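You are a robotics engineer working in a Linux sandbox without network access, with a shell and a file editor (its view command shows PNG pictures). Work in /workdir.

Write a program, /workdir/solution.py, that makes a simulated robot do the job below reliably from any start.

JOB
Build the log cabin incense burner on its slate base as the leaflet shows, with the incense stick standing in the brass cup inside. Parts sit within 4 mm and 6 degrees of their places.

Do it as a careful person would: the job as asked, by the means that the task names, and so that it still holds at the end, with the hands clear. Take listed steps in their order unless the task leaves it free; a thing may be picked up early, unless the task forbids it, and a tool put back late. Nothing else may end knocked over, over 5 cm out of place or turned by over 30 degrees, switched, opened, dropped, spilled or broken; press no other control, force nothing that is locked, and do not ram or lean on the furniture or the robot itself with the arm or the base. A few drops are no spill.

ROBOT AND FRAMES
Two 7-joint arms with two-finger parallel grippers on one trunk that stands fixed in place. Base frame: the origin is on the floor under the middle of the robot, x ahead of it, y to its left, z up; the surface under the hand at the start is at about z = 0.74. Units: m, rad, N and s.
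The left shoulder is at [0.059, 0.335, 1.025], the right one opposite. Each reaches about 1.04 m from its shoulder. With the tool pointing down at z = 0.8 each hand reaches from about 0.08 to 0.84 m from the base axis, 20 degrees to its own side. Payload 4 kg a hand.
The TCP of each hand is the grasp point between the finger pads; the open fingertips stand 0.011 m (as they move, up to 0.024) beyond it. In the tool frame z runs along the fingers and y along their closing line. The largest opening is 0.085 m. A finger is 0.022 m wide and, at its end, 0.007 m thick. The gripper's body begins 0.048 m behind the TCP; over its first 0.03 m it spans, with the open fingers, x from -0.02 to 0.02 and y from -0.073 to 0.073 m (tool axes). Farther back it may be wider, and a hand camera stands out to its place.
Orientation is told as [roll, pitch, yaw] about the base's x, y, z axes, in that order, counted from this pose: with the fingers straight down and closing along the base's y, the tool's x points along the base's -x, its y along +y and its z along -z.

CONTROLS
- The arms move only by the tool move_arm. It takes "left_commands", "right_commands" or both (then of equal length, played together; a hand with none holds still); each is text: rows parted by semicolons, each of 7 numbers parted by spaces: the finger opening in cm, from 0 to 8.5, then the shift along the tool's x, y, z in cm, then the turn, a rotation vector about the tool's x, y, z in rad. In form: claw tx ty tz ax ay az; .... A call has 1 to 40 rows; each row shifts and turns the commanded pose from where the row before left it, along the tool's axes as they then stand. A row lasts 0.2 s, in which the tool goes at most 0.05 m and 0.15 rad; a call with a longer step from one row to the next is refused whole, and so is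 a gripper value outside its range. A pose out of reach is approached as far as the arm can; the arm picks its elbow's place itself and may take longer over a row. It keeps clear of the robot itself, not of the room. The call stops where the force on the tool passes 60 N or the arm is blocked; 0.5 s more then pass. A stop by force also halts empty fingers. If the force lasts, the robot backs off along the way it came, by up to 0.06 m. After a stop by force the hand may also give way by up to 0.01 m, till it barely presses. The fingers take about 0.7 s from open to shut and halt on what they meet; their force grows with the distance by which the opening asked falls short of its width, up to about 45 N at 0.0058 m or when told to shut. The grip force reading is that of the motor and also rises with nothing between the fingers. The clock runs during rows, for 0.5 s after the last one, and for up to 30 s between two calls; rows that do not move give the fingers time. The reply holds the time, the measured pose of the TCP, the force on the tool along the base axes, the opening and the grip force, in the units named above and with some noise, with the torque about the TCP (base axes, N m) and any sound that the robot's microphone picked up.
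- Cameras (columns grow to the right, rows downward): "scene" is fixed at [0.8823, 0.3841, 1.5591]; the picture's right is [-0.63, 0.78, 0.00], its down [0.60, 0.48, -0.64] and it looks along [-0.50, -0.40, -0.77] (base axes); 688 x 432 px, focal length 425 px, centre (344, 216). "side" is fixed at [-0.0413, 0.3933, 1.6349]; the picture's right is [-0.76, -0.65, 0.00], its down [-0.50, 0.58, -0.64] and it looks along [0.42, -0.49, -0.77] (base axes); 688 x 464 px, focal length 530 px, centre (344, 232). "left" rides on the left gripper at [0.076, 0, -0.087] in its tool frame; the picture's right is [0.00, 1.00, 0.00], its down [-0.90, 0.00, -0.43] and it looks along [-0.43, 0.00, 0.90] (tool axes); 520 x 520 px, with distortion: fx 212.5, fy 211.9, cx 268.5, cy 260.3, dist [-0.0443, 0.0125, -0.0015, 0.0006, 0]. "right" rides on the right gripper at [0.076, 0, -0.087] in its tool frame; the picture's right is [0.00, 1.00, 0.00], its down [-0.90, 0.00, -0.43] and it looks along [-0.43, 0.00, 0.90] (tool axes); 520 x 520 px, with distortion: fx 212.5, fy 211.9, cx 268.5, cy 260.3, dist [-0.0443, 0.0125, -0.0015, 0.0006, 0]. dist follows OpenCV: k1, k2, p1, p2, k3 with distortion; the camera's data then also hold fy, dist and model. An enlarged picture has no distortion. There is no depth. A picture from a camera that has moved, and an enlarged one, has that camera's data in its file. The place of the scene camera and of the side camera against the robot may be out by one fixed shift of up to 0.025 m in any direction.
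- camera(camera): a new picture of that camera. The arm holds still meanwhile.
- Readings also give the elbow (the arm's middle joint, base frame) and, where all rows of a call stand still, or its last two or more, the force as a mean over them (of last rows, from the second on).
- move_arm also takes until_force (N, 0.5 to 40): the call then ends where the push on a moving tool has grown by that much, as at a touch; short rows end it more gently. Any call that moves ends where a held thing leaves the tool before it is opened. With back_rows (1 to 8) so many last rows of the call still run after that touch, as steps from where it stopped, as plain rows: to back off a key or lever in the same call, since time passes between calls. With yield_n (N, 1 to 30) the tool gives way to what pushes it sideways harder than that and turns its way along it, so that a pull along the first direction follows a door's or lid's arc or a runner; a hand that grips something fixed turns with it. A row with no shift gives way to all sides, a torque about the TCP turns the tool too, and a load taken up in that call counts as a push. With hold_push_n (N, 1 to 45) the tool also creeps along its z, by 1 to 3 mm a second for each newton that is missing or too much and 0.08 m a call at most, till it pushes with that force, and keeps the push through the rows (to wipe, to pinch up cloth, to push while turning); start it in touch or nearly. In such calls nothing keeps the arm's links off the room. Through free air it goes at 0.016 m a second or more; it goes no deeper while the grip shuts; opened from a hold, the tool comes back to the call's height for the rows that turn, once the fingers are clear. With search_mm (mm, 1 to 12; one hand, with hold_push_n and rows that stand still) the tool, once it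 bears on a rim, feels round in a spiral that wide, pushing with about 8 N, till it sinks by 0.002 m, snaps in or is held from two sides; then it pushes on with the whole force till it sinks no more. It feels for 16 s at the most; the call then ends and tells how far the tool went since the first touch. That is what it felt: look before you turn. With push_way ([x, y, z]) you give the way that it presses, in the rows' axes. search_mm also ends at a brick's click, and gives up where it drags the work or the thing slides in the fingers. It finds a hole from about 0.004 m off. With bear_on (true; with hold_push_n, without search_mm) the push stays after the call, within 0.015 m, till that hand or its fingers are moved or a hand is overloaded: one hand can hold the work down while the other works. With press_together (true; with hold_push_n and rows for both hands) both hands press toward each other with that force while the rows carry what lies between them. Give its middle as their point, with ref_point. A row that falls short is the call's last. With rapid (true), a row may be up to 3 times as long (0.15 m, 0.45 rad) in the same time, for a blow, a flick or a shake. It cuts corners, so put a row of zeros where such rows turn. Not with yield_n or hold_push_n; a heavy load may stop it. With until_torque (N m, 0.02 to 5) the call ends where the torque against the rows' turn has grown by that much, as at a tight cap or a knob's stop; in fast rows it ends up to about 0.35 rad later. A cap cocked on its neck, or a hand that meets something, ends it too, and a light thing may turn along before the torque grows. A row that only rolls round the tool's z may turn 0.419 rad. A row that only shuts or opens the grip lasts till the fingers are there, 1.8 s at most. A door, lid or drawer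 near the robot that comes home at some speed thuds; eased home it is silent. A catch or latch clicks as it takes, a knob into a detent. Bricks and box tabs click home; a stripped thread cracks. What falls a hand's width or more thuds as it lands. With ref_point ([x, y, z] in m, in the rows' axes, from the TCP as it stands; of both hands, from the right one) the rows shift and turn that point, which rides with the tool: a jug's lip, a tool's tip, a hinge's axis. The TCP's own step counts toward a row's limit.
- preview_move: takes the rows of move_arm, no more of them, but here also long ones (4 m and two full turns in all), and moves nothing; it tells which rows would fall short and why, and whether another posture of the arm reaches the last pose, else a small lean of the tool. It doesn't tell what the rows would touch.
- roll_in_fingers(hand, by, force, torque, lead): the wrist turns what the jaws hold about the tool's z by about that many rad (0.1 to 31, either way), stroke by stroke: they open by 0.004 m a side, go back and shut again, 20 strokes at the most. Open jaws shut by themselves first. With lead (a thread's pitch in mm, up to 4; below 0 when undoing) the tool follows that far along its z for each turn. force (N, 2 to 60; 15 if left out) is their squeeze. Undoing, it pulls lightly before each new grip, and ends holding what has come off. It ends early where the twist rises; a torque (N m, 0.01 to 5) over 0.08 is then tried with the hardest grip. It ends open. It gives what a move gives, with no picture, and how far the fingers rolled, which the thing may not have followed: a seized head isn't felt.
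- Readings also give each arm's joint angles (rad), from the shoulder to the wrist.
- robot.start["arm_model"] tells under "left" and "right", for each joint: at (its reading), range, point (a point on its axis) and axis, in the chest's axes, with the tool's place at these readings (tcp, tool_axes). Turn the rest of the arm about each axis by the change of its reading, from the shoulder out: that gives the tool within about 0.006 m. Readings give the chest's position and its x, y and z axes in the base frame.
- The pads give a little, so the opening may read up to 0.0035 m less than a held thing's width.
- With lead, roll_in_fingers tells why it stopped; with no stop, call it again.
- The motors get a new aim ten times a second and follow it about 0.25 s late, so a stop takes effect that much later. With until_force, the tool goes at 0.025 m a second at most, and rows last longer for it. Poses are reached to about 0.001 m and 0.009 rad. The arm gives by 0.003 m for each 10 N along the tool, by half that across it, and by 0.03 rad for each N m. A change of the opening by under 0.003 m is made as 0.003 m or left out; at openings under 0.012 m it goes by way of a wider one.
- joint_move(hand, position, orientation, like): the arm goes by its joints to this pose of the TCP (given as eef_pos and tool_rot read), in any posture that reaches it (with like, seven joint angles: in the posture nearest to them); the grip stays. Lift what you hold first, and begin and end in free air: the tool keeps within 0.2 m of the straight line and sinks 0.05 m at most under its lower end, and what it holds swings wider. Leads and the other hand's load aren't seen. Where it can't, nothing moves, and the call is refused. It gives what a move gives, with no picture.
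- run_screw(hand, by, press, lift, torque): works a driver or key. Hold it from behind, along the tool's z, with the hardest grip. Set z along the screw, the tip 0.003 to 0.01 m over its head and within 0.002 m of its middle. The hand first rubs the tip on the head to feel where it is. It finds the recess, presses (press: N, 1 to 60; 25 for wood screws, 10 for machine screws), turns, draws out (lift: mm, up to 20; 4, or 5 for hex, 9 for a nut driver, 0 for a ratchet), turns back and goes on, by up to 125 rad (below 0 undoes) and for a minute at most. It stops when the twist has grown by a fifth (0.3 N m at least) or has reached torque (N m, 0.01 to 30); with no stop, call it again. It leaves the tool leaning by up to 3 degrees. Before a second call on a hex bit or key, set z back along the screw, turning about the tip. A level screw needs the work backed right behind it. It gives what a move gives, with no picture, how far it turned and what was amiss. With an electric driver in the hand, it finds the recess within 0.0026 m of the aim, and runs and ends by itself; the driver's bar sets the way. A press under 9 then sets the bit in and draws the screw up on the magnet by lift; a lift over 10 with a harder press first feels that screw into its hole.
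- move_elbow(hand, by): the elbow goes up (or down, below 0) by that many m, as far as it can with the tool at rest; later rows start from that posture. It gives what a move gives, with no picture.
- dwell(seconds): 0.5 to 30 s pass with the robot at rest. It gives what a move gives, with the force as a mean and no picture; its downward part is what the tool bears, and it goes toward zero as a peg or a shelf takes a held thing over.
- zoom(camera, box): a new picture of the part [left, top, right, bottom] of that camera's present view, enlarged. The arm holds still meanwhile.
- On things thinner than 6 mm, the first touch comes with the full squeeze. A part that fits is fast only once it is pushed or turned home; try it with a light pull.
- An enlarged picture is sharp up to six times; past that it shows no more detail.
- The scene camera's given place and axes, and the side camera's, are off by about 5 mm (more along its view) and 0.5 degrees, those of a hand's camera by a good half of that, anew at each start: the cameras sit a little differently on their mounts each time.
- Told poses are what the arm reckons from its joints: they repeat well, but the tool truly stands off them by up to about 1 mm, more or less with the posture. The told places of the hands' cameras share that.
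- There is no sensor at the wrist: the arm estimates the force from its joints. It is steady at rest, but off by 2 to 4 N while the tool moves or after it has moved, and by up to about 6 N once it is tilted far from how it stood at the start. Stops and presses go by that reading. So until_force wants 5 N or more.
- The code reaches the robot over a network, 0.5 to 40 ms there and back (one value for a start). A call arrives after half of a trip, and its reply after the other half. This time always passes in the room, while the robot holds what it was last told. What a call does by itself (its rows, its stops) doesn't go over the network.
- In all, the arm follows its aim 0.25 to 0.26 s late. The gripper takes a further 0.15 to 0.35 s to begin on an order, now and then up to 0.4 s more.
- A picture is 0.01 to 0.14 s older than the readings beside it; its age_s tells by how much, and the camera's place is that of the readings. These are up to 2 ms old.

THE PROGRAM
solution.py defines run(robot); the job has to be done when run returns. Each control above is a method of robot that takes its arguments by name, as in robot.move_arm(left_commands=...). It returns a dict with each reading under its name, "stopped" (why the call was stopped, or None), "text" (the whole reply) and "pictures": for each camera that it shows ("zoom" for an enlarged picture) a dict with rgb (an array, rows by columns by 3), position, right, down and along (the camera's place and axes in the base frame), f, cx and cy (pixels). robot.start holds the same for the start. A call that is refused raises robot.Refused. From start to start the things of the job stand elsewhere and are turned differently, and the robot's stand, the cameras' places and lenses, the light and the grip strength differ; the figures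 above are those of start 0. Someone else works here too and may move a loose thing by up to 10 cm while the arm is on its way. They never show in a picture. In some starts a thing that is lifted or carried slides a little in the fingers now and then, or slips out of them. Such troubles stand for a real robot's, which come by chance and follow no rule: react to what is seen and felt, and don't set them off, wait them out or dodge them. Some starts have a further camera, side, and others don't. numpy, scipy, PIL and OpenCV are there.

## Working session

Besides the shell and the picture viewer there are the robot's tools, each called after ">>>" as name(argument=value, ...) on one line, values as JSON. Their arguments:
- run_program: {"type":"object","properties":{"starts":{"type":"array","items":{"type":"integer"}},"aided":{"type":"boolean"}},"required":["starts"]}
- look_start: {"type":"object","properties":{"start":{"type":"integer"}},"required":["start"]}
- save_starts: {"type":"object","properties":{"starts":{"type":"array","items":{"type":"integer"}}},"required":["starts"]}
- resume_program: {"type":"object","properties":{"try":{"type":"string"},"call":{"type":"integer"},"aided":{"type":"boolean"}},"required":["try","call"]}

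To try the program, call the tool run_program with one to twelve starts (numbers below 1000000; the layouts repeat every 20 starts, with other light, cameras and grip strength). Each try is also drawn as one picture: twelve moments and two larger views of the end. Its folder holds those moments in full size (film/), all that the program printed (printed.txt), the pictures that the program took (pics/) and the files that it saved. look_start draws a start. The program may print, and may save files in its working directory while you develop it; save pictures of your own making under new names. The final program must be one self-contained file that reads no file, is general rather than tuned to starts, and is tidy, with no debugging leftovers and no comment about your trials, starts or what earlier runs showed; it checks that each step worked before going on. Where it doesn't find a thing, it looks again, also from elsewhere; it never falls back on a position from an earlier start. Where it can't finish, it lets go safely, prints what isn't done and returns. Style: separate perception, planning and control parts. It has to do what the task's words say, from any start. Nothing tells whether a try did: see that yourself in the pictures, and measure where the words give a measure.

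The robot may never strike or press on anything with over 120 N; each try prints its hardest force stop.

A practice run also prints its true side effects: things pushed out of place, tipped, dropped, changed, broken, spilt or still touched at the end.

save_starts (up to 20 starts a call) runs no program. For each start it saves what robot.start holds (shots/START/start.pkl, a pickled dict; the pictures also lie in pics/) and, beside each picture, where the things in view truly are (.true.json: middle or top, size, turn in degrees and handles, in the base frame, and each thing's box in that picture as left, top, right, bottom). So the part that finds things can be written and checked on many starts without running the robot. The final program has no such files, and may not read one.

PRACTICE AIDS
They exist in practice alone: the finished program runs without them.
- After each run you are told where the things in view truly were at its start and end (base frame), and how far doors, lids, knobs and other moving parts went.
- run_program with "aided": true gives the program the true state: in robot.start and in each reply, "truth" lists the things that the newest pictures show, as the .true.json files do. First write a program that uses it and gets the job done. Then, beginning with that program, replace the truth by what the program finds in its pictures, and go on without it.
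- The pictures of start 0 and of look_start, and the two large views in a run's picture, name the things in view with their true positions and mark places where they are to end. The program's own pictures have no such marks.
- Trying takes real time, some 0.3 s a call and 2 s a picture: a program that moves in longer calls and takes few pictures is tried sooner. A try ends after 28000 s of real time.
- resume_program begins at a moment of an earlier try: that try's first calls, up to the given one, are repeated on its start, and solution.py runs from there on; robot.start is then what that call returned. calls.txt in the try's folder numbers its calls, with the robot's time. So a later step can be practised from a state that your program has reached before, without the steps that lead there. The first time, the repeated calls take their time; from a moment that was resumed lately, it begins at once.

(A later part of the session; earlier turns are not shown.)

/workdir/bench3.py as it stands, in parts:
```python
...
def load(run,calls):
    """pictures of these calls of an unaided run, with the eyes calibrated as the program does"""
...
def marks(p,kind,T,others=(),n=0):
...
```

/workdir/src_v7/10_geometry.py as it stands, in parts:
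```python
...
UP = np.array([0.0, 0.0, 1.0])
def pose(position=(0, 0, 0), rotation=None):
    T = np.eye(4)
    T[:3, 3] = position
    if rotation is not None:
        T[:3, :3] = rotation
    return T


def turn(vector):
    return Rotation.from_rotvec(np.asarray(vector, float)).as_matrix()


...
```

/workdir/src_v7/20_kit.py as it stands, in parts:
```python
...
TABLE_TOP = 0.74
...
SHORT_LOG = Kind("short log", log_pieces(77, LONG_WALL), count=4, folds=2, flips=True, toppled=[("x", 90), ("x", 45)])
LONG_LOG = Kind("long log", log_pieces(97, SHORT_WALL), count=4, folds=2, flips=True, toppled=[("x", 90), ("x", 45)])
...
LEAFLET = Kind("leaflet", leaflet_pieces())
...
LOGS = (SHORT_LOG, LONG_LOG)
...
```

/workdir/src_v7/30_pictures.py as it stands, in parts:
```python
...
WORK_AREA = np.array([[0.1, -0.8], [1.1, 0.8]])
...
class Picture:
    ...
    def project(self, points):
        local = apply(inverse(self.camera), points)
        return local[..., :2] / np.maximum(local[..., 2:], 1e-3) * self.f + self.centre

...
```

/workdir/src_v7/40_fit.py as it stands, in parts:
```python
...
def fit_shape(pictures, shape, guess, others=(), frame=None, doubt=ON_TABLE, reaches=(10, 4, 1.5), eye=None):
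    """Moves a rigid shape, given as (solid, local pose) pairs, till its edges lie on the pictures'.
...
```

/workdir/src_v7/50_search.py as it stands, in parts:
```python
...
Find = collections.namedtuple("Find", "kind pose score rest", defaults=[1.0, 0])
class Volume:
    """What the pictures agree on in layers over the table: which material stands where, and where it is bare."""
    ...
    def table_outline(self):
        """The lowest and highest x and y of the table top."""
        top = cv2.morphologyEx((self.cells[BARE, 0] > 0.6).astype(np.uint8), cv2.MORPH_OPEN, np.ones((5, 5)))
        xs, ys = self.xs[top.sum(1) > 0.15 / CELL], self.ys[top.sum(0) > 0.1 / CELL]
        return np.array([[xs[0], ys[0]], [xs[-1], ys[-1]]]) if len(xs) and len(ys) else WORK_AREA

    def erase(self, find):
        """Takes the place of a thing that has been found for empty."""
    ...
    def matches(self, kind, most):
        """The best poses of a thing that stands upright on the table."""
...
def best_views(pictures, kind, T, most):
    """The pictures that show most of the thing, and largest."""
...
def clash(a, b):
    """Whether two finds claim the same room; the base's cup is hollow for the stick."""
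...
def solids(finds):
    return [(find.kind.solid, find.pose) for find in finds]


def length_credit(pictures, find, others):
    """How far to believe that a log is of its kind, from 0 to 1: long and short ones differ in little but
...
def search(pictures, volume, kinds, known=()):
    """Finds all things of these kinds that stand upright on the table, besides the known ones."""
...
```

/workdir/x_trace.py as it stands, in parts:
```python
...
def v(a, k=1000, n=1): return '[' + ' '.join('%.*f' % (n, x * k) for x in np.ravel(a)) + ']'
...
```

```bash
cd /workdir; cat src/50_search.py src/52_strays.py; head -30 runs/030_start126/trace.txt | cut -c1-900
```

```text
# ---------------------------------------------------------------------------
# Perception: searching the table
# ---------------------------------------------------------------------------

CELL = 0.004
LAYERS = np.array([4, 11, 19, 29, 40, 52, 68]) * MM
PRINTED, BARE = len(COLOURS), len(COLOURS) + 1
Find = collections.namedtuple("Find", "kind pose score rest", defaults=[1.0, 0])


class Volume:
    """What the pictures agree on in layers over the table: which material stands where, and where it is bare."""

    def __init__(self, pictures, area, screens=()):
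        self.xs, self.ys = (np.arange(low, high, CELL) for low, high in area.T)
        flat = np.stack(np.meshgrid(self.xs, self.ys, indexing="ij"), -1)
        self.cells = np.zeros((BARE + 1, len(LAYERS), *flat.shape[:2]), np.float32)
        stuff, bare = self.cells[:BARE], self.cells[BARE]
        views = np.zeros_like(bare)
        for picture in pictures:
            odds = picture.materials(cv2.GaussianBlur(picture.rgb, (0, 0), 0.7))
            odds = [*odds, odds[[STONE, SLATE, GREEN]].sum(0)]
            clear = picture.clear_of_hand * picture.spread(picture.expect(solids(screens), picture.grid)[2] == TABLE)
            for k, height in enumerate(LAYERS):
                pixels = picture.project(np.dstack([flat, np.full(flat.shape[:2], TABLE_TOP + height)]))
                seen = picture.holds(pixels) * picture.sample(pixels, clear)
                shows = np.array([picture.sample(pixels, image) for image in odds]) * seen
                bare[k] = np.maximum(bare[k], shows[TABLE])
                stuff[:, k] += shows
                views[k] += seen
        stuff /= np.maximum(views, 0.5)
        stuff[WOOD:PRINTED] *= 1 - 0.7 * bare
        bare[views < 0.5] = 0.5

    def table_outline(self):
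        """The lowest and highest x and y of the table top."""
        top = cv2.morphologyEx((self.cells[BARE, 0] > 0.6).astype(np.uint8), cv2.MORPH_OPEN, np.ones((5, 5)))
        xs, ys = self.xs[top.sum(1) > 0.15 / CELL], self.ys[top.sum(0) > 0.1 / CELL]
        return np.array([[xs[0], ys[0]], [xs[-1], ys[-1]]]) if len(xs) and len(ys) else WORK_AREA

    def erase(self, find):
        """Takes the place of a thing that has been found for empty."""
        flat = np.stack(np.meshgrid(self.xs, self.ys, indexing="ij"), -1)
        near = np.linalg.norm(flat - find.pose[:2, 3], axis=2) < find.kind.solid.radius + 0.02
        foot = np.c_[flat[near], np.full(near.sum(), TABLE_TOP + 0.01)]
        near[near] = find.kind.hull.clearance(apply(inverse(find.pose), foot)) < 0.006
        self.cells[:BARE, :, near] = 0
        self.cells[BARE][:, near] = 0.7

    def matches(self, kind, most):
        """The best poses of a thing that stands upright on the table."""
        inside, outside = probes(kind)
        pad = int(2 * kind.solid.radius / CELL) + 6
        size = self.cells.shape[2:]
        padded = functools.cache(lambda channel, layer: np.pad(self.cells[channel, layer], pad))

        def agreement(groups, heading, floor):
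            product = np.ones(size, np.float32)
            for channel, points in groups:
                total = np.zeros(size, np.float32)
                cells = np.round(points[:, :2] @ turn(heading * UP)[:2, :2].T / CELL).astype(int) + pad
                for (i, j), layer in zip(cells, points[:, 2].astype(int)):
                    total += padded(channel, layer)[i:i + size[0], j:j + size[1]]
                product *= floor + total / len(points)
            return product ** (1 / len(groups))

        span = 2 * np.pi / kind.folds
        peaks = []
        for heading in np.linspace(0, span, int(span * min(kind.solid.radius, 0.15) / 0.008) + 1, endpoint=False):
            score = agreement(inside, heading, 0.01) * agreement(outside, heading, 0.15)
            i, j = np.nonzero((score > 0.06) & (score == cv2.dilate(score, np.ones((5, 5), np.uint8))))
            peaks += zip(score[i, j], self.xs[i], self.ys[j], np.full(len(i), heading))
        chosen = []
        for score, x, y, heading in sorted(peaks, reverse=True):
            if len(chosen) == most or (chosen and score < 0.3 * chosen[0][0]):
                break
            if not any(np.hypot(x - u, y - v) < 0.018 and abs(wrap((heading - h) * 2 * np.pi / span)) < 2 / span
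                       for _, u, v, h in chosen):
                chosen.append((score, x, y, heading))
        return [pose((x, y, TABLE_TOP), turn(heading * UP)) @ kind.rests[0] for _, x, y, heading in chosen]


@functools.cache
def probes(kind):
    """Points (x, y, layer) within an upright thing, by the material over them, and beside it, by side.

    Of the leaflet only the front counts, as it hides all behind that.
    """
    low, high = kind.solid.low[:2], kind.solid.high[:2]
    xs, ys = (np.arange(np.floor(a / CELL) - 3, b / CELL + 3) * CELL for a, b in zip(low, high))
    if kind is LEAFLET:
        ys = ys[ys < low[1] + 0.025]
    grid = thinned(np.array(list(itertools.product(xs, ys, range(len(LAYERS))))), 12000)
    local = apply(inverse(kind.rests[0]), np.c_[grid[:, :2], LAYERS[grid[:, 2].astype(int)]])
    gap = kind.hull.clearance(local)
    within = np.flatnonzero((kind.solid.clearance(local) < -1.0 * MM) & (gap > -0.014))[:90]
    cover = np.array([kind.solid.cast(point + UP, -UP[None])[2][0] for point in local[within]])
    inside = [(material, grid[within[cover == material]]) for material in set(cover) if np.sum(cover == material) > 5]
    beside = grid[(gap > 4 * MM) & (gap < 9 * MM) & (grid[:, 2] < 4)]
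    side = np.c_[low - beside[:, :2], beside[:, :2] - high].argmax(1)
    if kind is LEAFLET:
        return [(PRINTED, grid[within])], [(TABLE, beside[side == k][:14]) for k in set(side)]
    return inside, [(BARE, beside[side == k][:14]) for k in set(side)]


def thinned(rows, most):
    return rows[np.random.default_rng(0).permutation(len(rows))[:most]]


def best_views(pictures, kind, T, most):
    """The pictures that show most of the thing, and largest."""
    points = apply(T, thinned(kind.skin, 60))
    worth = []
    for picture in pictures:
        pixels = picture.project(points)
        share = np.mean(picture.holds(pixels) * picture.sample(pixels[None], picture.clear_of_hand)[0])
        steep = unit(picture.camera[:3, 3] - T[:3, 3])[2]
        worth.append((share > 0.25) * share ** 2 * steep * picture.f / distance(picture.camera, T))
    return [pictures[k] for k in np.argsort(worth)[::-1][:most] if worth[k] > 0.15 * max(worth)]


def clash(a, b):
    """Whether two finds claim the same room; the base's cup is hollow for the stick."""
    def share(inner, outer):
        points = apply(inverse(outer.pose) @ inner.pose, thinned(inner.kind.skin, 150))
        points = 0.9 * points + 0.1 * points.mean(0)
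        in_cup = (inner.kind is STICK and outer.kind is BASE) & (np.linalg.norm(points[:, :2], axis=1) < 0.011)
        return np.mean((outer.kind.solid.clearance(points) < -0.5 * MM) & ~in_cup)
    return distance(a.pose, b.pose) < a.kind.solid.radius + b.kind.solid.radius and max(share(a, b), share(b, a)) > 0.1


def solids(finds):
    return [(find.kind.solid, find.pose) for find in finds]


def length_credit(pictures, find, others):
    """How far to believe that a log is of its kind, from 0 to 1: long and short ones differ in little but
    where the wood ends, and that cannot be told against a wooden floor."""
    if find.kind not in LOGS:
        return 1.0
    rows = np.array(list(itertools.product((-34, -26, -18, -12, -9, -6, 7, 10, 13), (-4, 0, 4), (0,)))) * MM
    credit = 1.0
    for end in both(1):
        points = apply(find.pose, (rows + [find.kind.solid.high[0], 0, 0]) * end)
        shares = collections.defaultdict(list)
        for picture in pictures:
            pixels = picture.project(points)
            _, _, material, which = picture.expect([*solids([find, *others]), picture.hand], pixels)
            seen = picture.holds(pixels) & (picture.sample(pixels[None], picture.clear_of_hand)[0] > 0.5)
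            odds = picture.materials(picture.sample(pixels[None])[0])
            stretches = [("tip", (which == 0) & (rows[:, 0] > -0.015), 1 - odds[WOOD]),
                         ("beyond", np.isin(material, (TABLE, SLATE)), odds[WOOD]),
                         *((x, (which == 0) & (rows[:, 0] == x), odds[TABLE]) for x in rows[:9:3, 0])]
            for name, these, amiss in stretches:
                if np.sum(these & seen) > 2:
                    shares[name].append(amiss[these & seen].mean())
        if any((min if name == "beyond" else np.median)(values) > 0.65 for name, values in shares.items()):
            return 0.0
        tip = apply(find.pose, (end * (find.kind.solid.high[0] - 0.012), 0, 0))[:2]
        if any((tip < picture.eye.table[0]).any() or (tip > picture.eye.table[1]).any() for picture in pictures):
            credit = 0.8
    return credit


def credited(pictures, finds, others):
    return [find._replace(score=find.score * length_credit(pictures, find, others)) for find in finds]


def search(pictures, volume, kinds, known=()):
    """Finds all things of these kinds that stand upright on the table, besides the known ones."""
    def fitted(find, others, reaches):
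        views = best_views(pictures, find.kind, find.pose, 3)
        fit = fit_shape(views, find.kind.shape, find.pose, solids(others), reaches=reaches)
        lone_witness = len(views) == 1 < len(pictures)
        return credited(views, [Find(find.kind, fit.pose, fit.score * (0.7 if lone_witness else 1))], others)[0]

    def wanted(kind):
        return kind.count - sum(find.kind is kind for find in [*known, *found])

    found = []
    for least in (0.75, 0.6, 0.4):
        others = [*known, *found]
        for find in others:
            volume.erase(find)
        guesses = [Find(kind, T) for kind in kinds if wanted(kind) for T in volume.matches(kind, 3 * wanted(kind) + 5)]
        candidates = [fitted(guess, others, (24, 12, 6, 3) if guess.kind.solid.radius > 0.12 else (8, 4, 2.5))
                      for guess in guesses if not any(clash(guess, find) for find in others)]
        for find in sorted(candidates, key=lambda find: -find.score):
            if find.score > least and wanted(find.kind) and not any(clash(find, other) for other in [*known, *found]):
                found.append(find)
    return [fitted(find, [*known, *found[:k], *found[k + 1:]], (4, 2.5)) for k, find in enumerate(found)]


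# ---------------------------------------------------------------------------
# Perception: parts that have fallen and may lie anyhow
# ---------------------------------------------------------------------------

ANYHOW = np.array([0.02, 0.02, 0.01, 0.25, 0.25, 0.3])
SEAT_PLAY = np.array([0.0008, 0.0008, 0.0004, 0.003, 0.003, 0.02])
VIEW_PLAY = np.array([0.0015, 0.0015, 0.0004, 0.003, 0.003, 0.01])
STRAY_HEIGHT = 0.18


def surprise(picture, kind, known):
    """Two images: how much each pixel speaks for one more thing of this kind, and how far the known things are."""
    depth, _, material, _ = picture.expect(solids(known), picture.grid)
    expected = cv2.dilate(picture.spread(np.isin(material, [*kind.solid.materials, FLOOR])), np.ones((4, 4)))
    odds = picture.materials(cv2.GaussianBlur(picture.rgb, (0, 0), 0.7))
    shows = odds[np.unique(kind.solid.materials)].sum(0)
    return shows * (1 - expected) - 1.5 * (odds.sum(0) - shows), picture.spread(np.minimum(depth, 9))


class Clues:
    """How well each spot over a part of the table agrees with one more thing of a kind being there."""

    def __init__(self, pictures, kind, known, area):
        self.kind = kind
        self.corner = np.r_[area[0], TABLE_TOP]
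        axes = [np.arange(*ends, CELL) for ends in zip(self.corner, np.r_[area[1], TABLE_TOP + STRAY_HEIGHT])]
        grid = np.stack(np.meshgrid(*axes, indexing="ij"), -1).reshape(len(axes[0]), -1, 3)
        total, views = np.full(grid.shape[:2], -0.3), np.full(grid.shape[:2], 0.6)
        for picture in pictures:
            worth, depth = surprise(picture, kind, known)
            pixels = picture.project(grid)
            in_front = np.linalg.norm(grid - picture.camera[:3, 3], axis=2) < picture.sample(pixels, depth) + CELL
            seen = picture.holds(pixels) * in_front * picture.sample(pixels, picture.clear_of_hand)
            total += seen * picture.sample(pixels, worth)
            views += seen
        self.worth = (total / views).reshape([len(axis) for axis in axes])
        self.random = np.random.default_rng(0)
        points = self.random.uniform(kind.solid.low, kind.solid.high, (6000, 3))
        self.probes = points[kind.solid.clearance(points) < -0.5 * MM][:90] - kind.solid.middle

    def scores(self, middles, rotations):
        cells = (middles[:, None] + self.probes @ rotations.transpose(0, 2, 1) - self.corner) / CELL
        return ndimage.map_coordinates(self.worth, cells.transpose(2, 0, 1), order=1, cval=-1.5).mean(1)

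    def guesses(self, rest, tilt, most):
        """The likeliest poses that are tilted from this rest by about `tilt` at most."""
        hot = np.argwhere(self.worth > max(0.15, 0.35 * self.worth.max())) * CELL + self.corner
        if not len(hot):
            return []
        random, count = self.random, 4000
        rotations = (turn(random.uniform(-tilt, tilt, (count, 3)) * [1, 1, 0])
                     @ turn(random.uniform(-np.pi, np.pi, (count, 1)) * UP) @ rest[:3, :3])
        middles = random.choice(hot, count) - np.einsum("nij,nj->ni", rotations, random.choice(self.probes, count))
        best = np.argsort(-self.scores(middles, rotations))[:70]
        middles, rotations = middles[best], rotations[best]
        scores = self.scores(middles, rotations)
        for size in np.geomspace(0.008, 0.0012, 120):
            steps = random.normal(0, size, (len(best), 6)) * (random.random((len(best), 6)) < 0.5)
            turns = steps[:, 3:] / self.kind.solid.radius * [tilt > 0, tilt > 0, 1]
            moved, turned = middles + steps[:, :3], turn(turns) @ rotations
            new = self.scores(moved, turned)
            better = new > scores
            middles[better], rotations[better], scores[better] = moved[better], turned[better], new[better]
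        chosen = []
        for k in np.argsort(-scores):
            if len(chosen) == most or scores[k] < max(0.5 * scores.max(), 0.0):
                break
            T = pose(middles[k], rotations[k]) @ pose(-self.kind.solid.middle)
            if all(self.kind.mismatch(T, other) > 0.006 for other in chosen):
                chosen.append(T)
        return chosen


def resting(kind, T):
    """The poses near this one in which the part rests on the table, each with its rest's number."""
    middle = apply(T, kind.solid.middle)
    for number, rest in enumerate(kind.rests):
        R = max(((T @ S @ inverse(rest))[:3, :3] for S in kind.symmetries), key=lambda R: R[2, 2])
        level = pose(TABLE_TOP * UP, turn(np.arctan2(R[1, 0] - R[0, 1], R[0, 0] + R[1, 1]) * UP)) @ rest
        off = middle - apply(level, kind.solid.middle)
        if R[2, 2] > 0.55 and abs(off[2]) < 0.015:
            yield number, shifted(level, off * [1, 1, 0])


def propped(find, known):
    """Whether a part in this pose stays above the table and touches something."""
    points = apply(find.pose, find.kind.skin)
    gaps = [other.kind.solid.clearance(apply(inverse(other.pose), points)).min() for other in known
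            if distance(find.pose, other.pose) < 2 * (find.kind.solid.radius + other.kind.solid.radius)]
    return points[:, 2].min() > TABLE_TOP - 0.004 and min(gaps, default=1) < 0.005


def refit(pictures, kind, T, known, doubt=ANYHOW, reaches=(9, 4, 2)):
    frame = pose(apply(T, kind.solid.middle))
    return fit_shape(best_views(pictures, kind, T, 4), kind.shape, T, solids(known), frame, doubt, reaches)


def rolls(kind, T):
    """The pose and, for a log, those that look much the same."""
    return [T @ about("x", degrees) for degrees in ((0, 45, 90, -45) if kind in LOGS else (0,))]


def explain(pictures, kind, guesses, known, places, doubted=()):
    """The likeliest find near one of these poses: seated in one of the places, resting on the table or, if that
    fits clearly better, propped up on a known or doubted thing. Its score is zero if none of these can be."""
    finds, levels = [], []
    for T in (rolled for guess in guesses for rolled in rolls(kind, guess)):
        free = refit(pictures, kind, T, known, reaches=(6, 3, 1.5))
        askew = Find(kind, free.pose, free.score - 0.05 - 0.6 / np.sqrt(free.seen + 1), None)
        finds += [askew] if propped(askew, [*known, *doubted]) else []
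        for number, level in resting(kind, T):
            if all(kind.mismatch(level, other) > 0.004 for other in levels):
                levels.append(level)
                fit = refit(pictures, kind, level, known, ON_TABLE, (8, 3, 1.5))
                finds.append(Find(kind, fit.pose, fit.score, number))
    finds = [find for find in finds if not any(clash(find, other) for other in known)]
    finds += [Find(kind, place, refit(pictures, kind, place, known, SEAT_PLAY, (2.5, 1.2)).score, None)
              for place in places if any(kind.mismatch(place, guess) < 0.025 for guess in guesses)]
    return max(credited(pictures, finds, known), key=lambda find: find.score, default=Find(kind, guesses[0], 0.0))


def search_stray(pictures, kind, known, area):
    """Rough finds of one more part of this kind, however it lies; the best come first."""
    clues = Clues(pictures, kind, known, area)
    reaches = (30, 22, 15, 9, 4, 2) if kind is ROOF else (9, 4, 2)
    fits = [refit(pictures, kind, T, known, reaches=reaches) for rest in kind.rests for tilt in (0.0, 0.9)
            for T in clues.guesses(rest, tilt, 4)]
    finds = credited(pictures, [Find(kind, fit.pose, fit.score, None) for fit in fits], known)
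    return sorted(finds, key=lambda find: -find.score)


def unmoved(pictures, find, others):
    """Whether most pictures that show a thing's place show it there; one that is hidden passes."""
    fits = [refit([picture], find.kind, find.pose, others, VIEW_PLAY, (3, 1.5)) for picture in pictures]
    seen = sum(fit.seen for fit in fits)
    return seen < 10 or sum(fit.score * fit.seen for fit in fits) / seen > 0.72
   5.1 #3 search 2s slate base 0.90 [505 67 757] r0;
  19.5 #9    fit calibrate slate base s0.98 n1757 d [0.9 -4.1 -0.9] [0.0 0.1 0.3] eye [1.1 -0.0 6.7 -0.1 -0.0 -4.0]
  27.8 #15    fit survey slate base s0.97 n2181 d [0.1 0.1 -0.7] [-0.1 -0.0 -0.0] eye [0.8 -0.4 7.4 -0.5 1.0 -3.5]
  34.6 #18 search 2s slate base 0.96 [501 58 753] r0;
  48.6 #24    fit calibrate slate base s0.98 n1941 d [4.6 4.7 0.6] [0.0 0.0 0.0] eye [0.3 -1.1 -5.0 5.7 3.9 1.5]
  56.8 #30    fit survey slate base s0.97 n2553 d [-0.0 0.0 0.3] [0.1 -0.0 -0.2] eye [0.9 -1.1 -5.2 5.5 0.9 3.6]
  56.8 #30 search 2s leaflet 0.84 [790 -40 877] r0;
  56.8 #30 search 9s short log 0.96 [333 -250 753] r0; gable 0.94 [571 308 770] r0; short log 0.95 [356 -426 753] r0; roof 0.94 [545 -253 785] r0; gable 0.93 [716 305 771] r0; short log 0.91 [299 -322 753] r0; long log 0.85 [476 343 753] r0; incense stick 0.85 [519 -118 755] r0; doorway 0.79 [266 -9 768] r0; chimney 0.78 [306 54 757] r0; long log 0.66 [294 382 753] r0; long log 0.74 [343 347 752] r0; long log 0.72 [301 -159 753] r0;
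  56.8 #30 REVIEW [380 0] 0.55
  84.3 #38    fit fitted slate base s0.96 n1289 d [-0.1 0.2 -0.0] [-0.1 0.1 0.1]
  84.3 #38    stray 2s short log -> none
  84.3 #38 reviewed 3s built 0 missing ['short log']
  84.3 #38 REVIEW [380 260] 0.55
  95.1 #46    MOVED long log 0.66 [294 382 753] r0;
  95.1 #46    stray 5s long log -> long log 0.87 [408 381 752] rNone up[0.00 0.03 1.00];
 108.8 #52    stray 6s long log -> long log 0.81 [408 381 752] rNone up[0.01 0.01 -1.00];
 108.8 #52    explain long log 0.79 [408 381 752] r0;
 108.8 #52 INSPECT 11s True long log 0.79 [408 381 752] r0; TRUE None
 108.8 #52    stray 5s short log -> short log 0.00 [293 362 754] rNone up[-0.03 0.24 0.97];
 108.8 #52 reviewed 20s built 0 missing ['short log']
 108.8 #52 REVIEW [380 -260] 0.55
 134.8 #61    stray 2s short log -> none
 134.8 #61 reviewed 2s built 0 missing ['short log']
 134.8 #61 REVIEW [380 500] 0.55
 148.4 #70    stray 4s short log -> short log 0.00 [295 403 757] rNone up[0.02 0.54 0.84];
 148.4 #70 reviewed 4s built 0 missing ['short log']
 148.4 #70 REVIEW [380 -500] 0.55
 162.8 #79    stray 2s short log -> none
 162.8 #79 reviewed 2s built 0 missing ['short log']
 162.8 #79 REVIEW [620 0] 0.55
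```

```bash
cd /workdir; cat show.py bench3.py | head -60; python3 - <<'E'
import pickle
L=pickle.load(open('runs/030_start126/log.pkl','rb'))
print([i for i,(n,k,r) in enumerate(L[:32]) if n=='zoom'])
E
```

```text
"""show.py RUN call call ... -> /tmp/m.png montage of zoom pictures, by index in log.pkl"""
import sys,cv2,numpy as np,pickle
L=pickle.load(open(f'/workdir/runs/{sys.argv[1]}/log.pkl','rb')); ims=[]
for c in sys.argv[2:]:
    c=int(c)
    while 'zoom' not in L[c][2]['pictures']: c-=1
    im=cv2.imdecode(L[c][2]['pictures']['zoom']['rgb'],1)[...,::-1]
    im=cv2.resize(im,(400,400),interpolation=cv2.INTER_AREA); cv2.putText(im,str(c),(5,18),0,0.6,(0,0,255),2); ims.append(im)
while len(ims)%3 and len(ims)>3: ims.append(np.zeros_like(ims[0]))
cv2.imwrite('/tmp/m.png',np.vstack([np.hstack(ims[i:i+3]) for i in range(0,len(ims),3)]))
from dev import *
def load(run,calls):
    """pictures of these calls of an unaided run, with the eyes calibrated as the program does"""
    L=pickle.load(open(f'runs/{run}/log.pkl','rb')); st=L[0][2]
    eyes={s:Eye(st['pictures'][s],toolof(st,s)) for s in('left','right')}; P={}
    for i,(n,k,r) in enumerate(L):
        if 'time_s' in r: last=r
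        if n=='zoom':
            s=k['camera']; d=r['pictures']['zoom']; eyes[s].compare(d,toolof(last,s))
            if i<=31 or i in calls:
                P[i]=p=Picture({**d,'rgb':cv2.imdecode(d['rgb'],1)},eyes[s],last[s+'_finger_gap']); p.side=s; p.call=i
    import re
    W=[]; base=None
    for s,e in eyes.items():
        mine=[p for p in P.values() if p.side==s][:7]; e.white=table_colour(mine[0])
        if base is None: base=search([mine[0]],Volume([mine[0]],WORK_AREA),[BASE])[0].pose
        base=fit_shape(mine[:4],BASE.shape,base,eye=e,reaches=(14,7,3,1.5,1.2)).pose
        base=fit_shape(mine,BASE.shape,base,eye=e,reaches=(7,3,1.5,1.2)).pose; W+=[mine[0]]+mine[4:]
    return L,P,W,Find(BASE,base)
def marks(p,kind,T,others=(),n=0):
    pts,px,nn,m,cl=outline(p,[(kind.solid,T)],others,450)
    e=edge_evidence(p,[(kind.solid,T)],others,1.2*MM,450)
    close=np.abs(e['offsets'])<(0.6*MM+e['pixel'])[:,None]; w=(e['weights']*close).max(1)
    im=bgr(p.rgb).copy()
    for (u,v),ww,c in zip(px,w,cl):
        if c>0.9: cv2.circle(im,(int(u),int(v)),1,(0,255,0) if ww>0.2 else (255,0,0) if ww>0.08 else (0,0,255),-1)
    bad=np.flatnonzero((cl>0.9)&(w<0.15))
    for k in bad[::max(1,len(bad)//n)] if n else ():
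        c=p.sample(np.array([[px[k]-4*nn[k],px[k]+4*nn[k]]]))[0]; o=likelihoods(c,p.eye.white); print('  ',m[:,k],c.round().astype(int).tolist(),o.argmax(0),(o[m[:,k],[0,1]]/o.max(0)).round(3),round(w[k],2))
    return cv2.resize(im,(400,400),interpolation=cv2.INTER_AREA)
[3, 5, 7, 9, 11, 13, 15, 18, 20, 22, 24, 26, 28, 30]
```

```bash
cd /workdir; python3 show.py 030_start126 3 11 15 18 26 30
```

```text
(no output)
```

View /tmp/m.png

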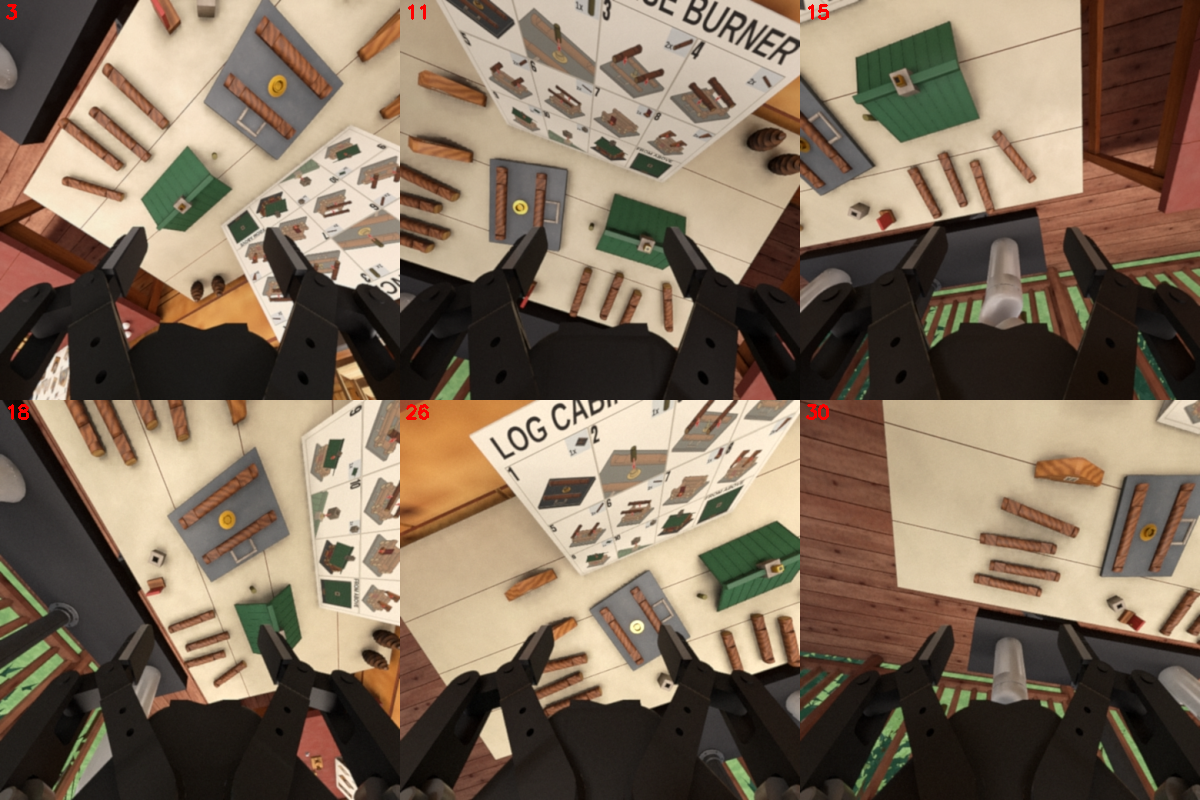

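```bash
cd /workdir; export OMP_NUM_THREADS=1; cat > t64.py <<'E'
from bench3 import *
import sys
L,P,W,base=load(sys.argv[1],[])
leaf=search(W,Volume(W,WORK_AREA),[LEAFLET],[base])
table=Volume(W,WORK_AREA,leaf).table_outline(); print('table',table.round(3).tolist())
for p in W: p.eye.table=table
vol=Volume(W,WORK_AREA,leaf)
others=[base]+leaf
for f in others: vol.erase(f)
for kind in LOGS:
    for T in vol.matches(kind,17):
        g=Find(kind,T)
        if any(clash(g,o) for o in others): continue
        views=best_views(W,kind,T,3)
        fit=fit_shape(views,kind.shape,T,solids(others),reaches=(8,4,2.5))
        c=length_credit(views,Find(kind,fit.pose),others)
        print(kind.name,(T[:2,3]*1000).round(),'->',(fit.pose[:2,3]*1000).round(),'yaw %.0f'%np.degrees(np.arctan2(fit.pose[1,0],fit.pose[0,0])),'s %.2f n %.0f credit %.1f'%(fit.score,fit.seen,c),[v.call for v in views])
E
python3 t64.py 030_start126; grep -h "long\|short" runs/030_start126/*.txt | grep -v "^ *[0-9.]* #" | head -12 | cut -c1-200; ls runs/030_start126
```

```text
table [[0.22, -0.596], [0.928, 0.692]]
short log [ 332. -252.] -> [ 333. -250.] yaw 2 s 0.95 n 136 credit 1.0 [15, 3, 18]
short log [ 356. -428.] -> [ 356. -426.] yaw 27 s 0.94 n 195 credit 1.0 [15, 13, 3]
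short log [ 316. -160.] -> [ 313. -159.] yaw 3 s 0.87 n 179 credit 1.0 [3, 18, 15]
short log [ 308. -324.] -> [ 298. -322.] yaw 2 s 0.91 n 141 credit 1.0 [15, 3, 18]
short log [480. 368.] -> [478. 363.] yaw 83 s 0.80 n 185 credit 0.0 [30, 28, 26]
short log [ 340. -156.] -> [ 344. -157.] yaw 3 s 0.66 n 203 credit 0.0 [3, 18, 15]
short log [472. 324.] -> [473. 324.] yaw 83 s 0.79 n 186 credit 0.0 [30, 28, 26]
short log [ 360. -248.] -> [ 359. -249.] yaw 2 s 0.60 n 140 credit 0.0 [15, 3, 18]
short log [ 288. -160.] -> [ 291. -160.] yaw 3 s 0.83 n 139 credit 0.0 [3, 18, 15]
short log [572. 312.] -> [569. 314.] yaw 96 s 0.45 n 180 credit 1.0 [28, 30, 11]
short log [720. 308.] -> [715. 305.] yaw 94 s 0.47 n 219 credit 1.0 [28, 26, 11]
short log [ 356. -160.] -> [ 346. -157.] yaw -177 s 0.65 n 203 credit 0.0 [3, 18, 15]
short log [ 376. -416.] -> [ 373. -417.] yaw 27 s 0.70 n 204 credit 0.0 [15, 13, 3]
short log [ 332. -440.] -> [ 335. -437.] yaw 27 s 0.69 n 194 credit 0.0 [15, 13, 3]
short log [408. 404.] -> [408. 401.] yaw 96 s 0.62 n 172 credit 0.0 [30, 28]
short log [472. 300.] -> [472. 315.] yaw 83 s 0.73 n 176 credit 0.0 [30, 28, 11]
short log [484. 396.] -> [483. 398.] yaw 83 s 0.62 n 164 credit 0.0 [30, 28]
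long log [ 340. -436.] -> [ 338. -435.] yaw 27 s 0.78 n 230 credit 0.0 [15, 3, 13]
long log [476. 344.] -> [476. 343.] yaw 83 s 0.85 n 238 credit 1.0 [30, 28, 26]
long log [ 352. -248.] -> [ 352. -249.] yaw 2 s 0.71 n 167 credit 0.0 [15, 3, 18]
long log [408. 380.] -> [408. 381.] yaw 94 s 0.61 n 223 credit 1.0 [30, 28]
long log [ 368. -420.] -> [ 375. -416.] yaw 27 s 0.78 n 237 credit 0.0 [15, 13, 3]
long log [ 296. -160.] -> [ 301. -160.] yaw 3 s 0.89 n 189 credit 0.8 [3, 18, 15]
long log [ 336. -156.] -> [ 333. -158.] yaw 3 s 0.73 n 235 credit 0.0 [3, 18, 15]
long log [292. 384.] -> [294. 382.] yaw 89 s 0.94 n 87 credit 1.0 [30]
long log [472. 312.] -> [471. 304.] yaw 83 s 0.67 n 230 credit 0.0 [30, 28, 26]
long log [ 312. -252.] -> [ 314. -251.] yaw 2 s 0.90 n 127 credit 0.0 [15, 3, 18]
long log [412. 348.] -> [411. 343.] yaw 94 s 0.42 n 221 credit 0.0 [30, 28]
long log [344. 344.] -> [343. 347.] yaw 92 s 0.74 n 162 credit 1.0 [30, 28, 18]
long log [ 316. -320.] -> [ 303. -322.] yaw 2 s 0.82 n 179 credit 0.0 [15, 3, 18]
long log [ 276. -324.] -> [ 275. -322.] yaw 2 s 0.91 n 148 credit 0.0 [15, 3, 18]
long log [292. 344.] -> [293. 343.] yaw 89 s 0.52 n 110 credit 0.0 [30, 18]
long log [716. 324.] -> [714. 326.] yaw 94 s 0.41 n 268 credit 0.0 [28, 26, 11]
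long log [720. 288.] -> [722. 285.] yaw 96 s 0.42 n 245 credit 0.0 [28, 26, 11]
the long log is not where it was; looking again
calls.txt
film
film.png
log.pkl
pics
printed.txt
solution.py
trace.txt
```

```bash
cd /workdir; export OMP_NUM_THREADS=1; cat > t65.py <<'E'
from bench3 import *
import sys
L,P,W,base=load('030_start126',[])
table=np.array([[0.22,-0.596],[0.928,0.692]])
for p in W: p.eye.table=table
T=pose((0.408,0.381,TABLE_TOP),turn(np.radians(94)*UP))@LONG_LOG.rests[0]
ims=[]
for c in (30,28,26):
    f=fit_shape([P[c]],LONG_LOG.shape,T,reaches=(8,4,2.5)); print(c,(f.pose[:3,3]*1000).round(1),round(f.score,2),f.seen)
    ims.append(marks(P[c],LONG_LOG,T))
T=pose((0.313,-0.159,TABLE_TOP),turn(np.radians(3)*UP))@SHORT_LOG.rests[0]
for c in (3,18,15):
    f=fit_shape([P[c]],SHORT_LOG.shape,T,reaches=(8,4,2.5)); print(c,(f.pose[:3,3]*1000).round(1),round(f.score,2),f.seen, length_credit([P[c]],Find(SHORT_LOG,T),[]))
    im=marks(P[c],SHORT_LOG,T)
    px=P[c].project(np.array([[0.22,y,TABLE_TOP] for y in np.arange(-0.5,0.5,0.02)]))*400/P[c].rgb.shape[0]
    for u,v in px: cv2.circle(im,(int(u),int(v)),1,(255,255,0),-1)
    ims.append(im)
cv2.imwrite('/tmp/m.png',cv2.resize(np.vstack([np.hstack(ims[:3]),np.hstack(ims[3:])]),None,fx=1.3,fy=1.3))
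E
grep -n "^LOGS\|_LOG =" src/20_kit.py; python3 t65.py
```

```text
121:SHORT_LOG = Kind("short log", log_pieces(77, LONG_WALL), count=4, folds=2, flips=True, toppled=[("x", 90), ("x", 45)])
122:LONG_LOG = Kind("long log", log_pieces(97, SHORT_WALL), count=4, folds=2, flips=True, toppled=[("x", 90), ("x", 45)])
129:LOGS = (SHORT_LOG, LONG_LOG)
30 [408.4 381.3 753. ] 0.63 140.024
28 [411.7 381.2 752.9] 0.58 84.064
26 [416.2 381.6 753. ] 0.65 17.072
3 [ 312.9 -158.3  753. ] 0.91 63.696 1.0
18 [ 313.9 -158.8  753. ] 0.88 54.52 1.0
15 [ 320.5 -159.5  753. ] 0.87 67.08 1.0
```

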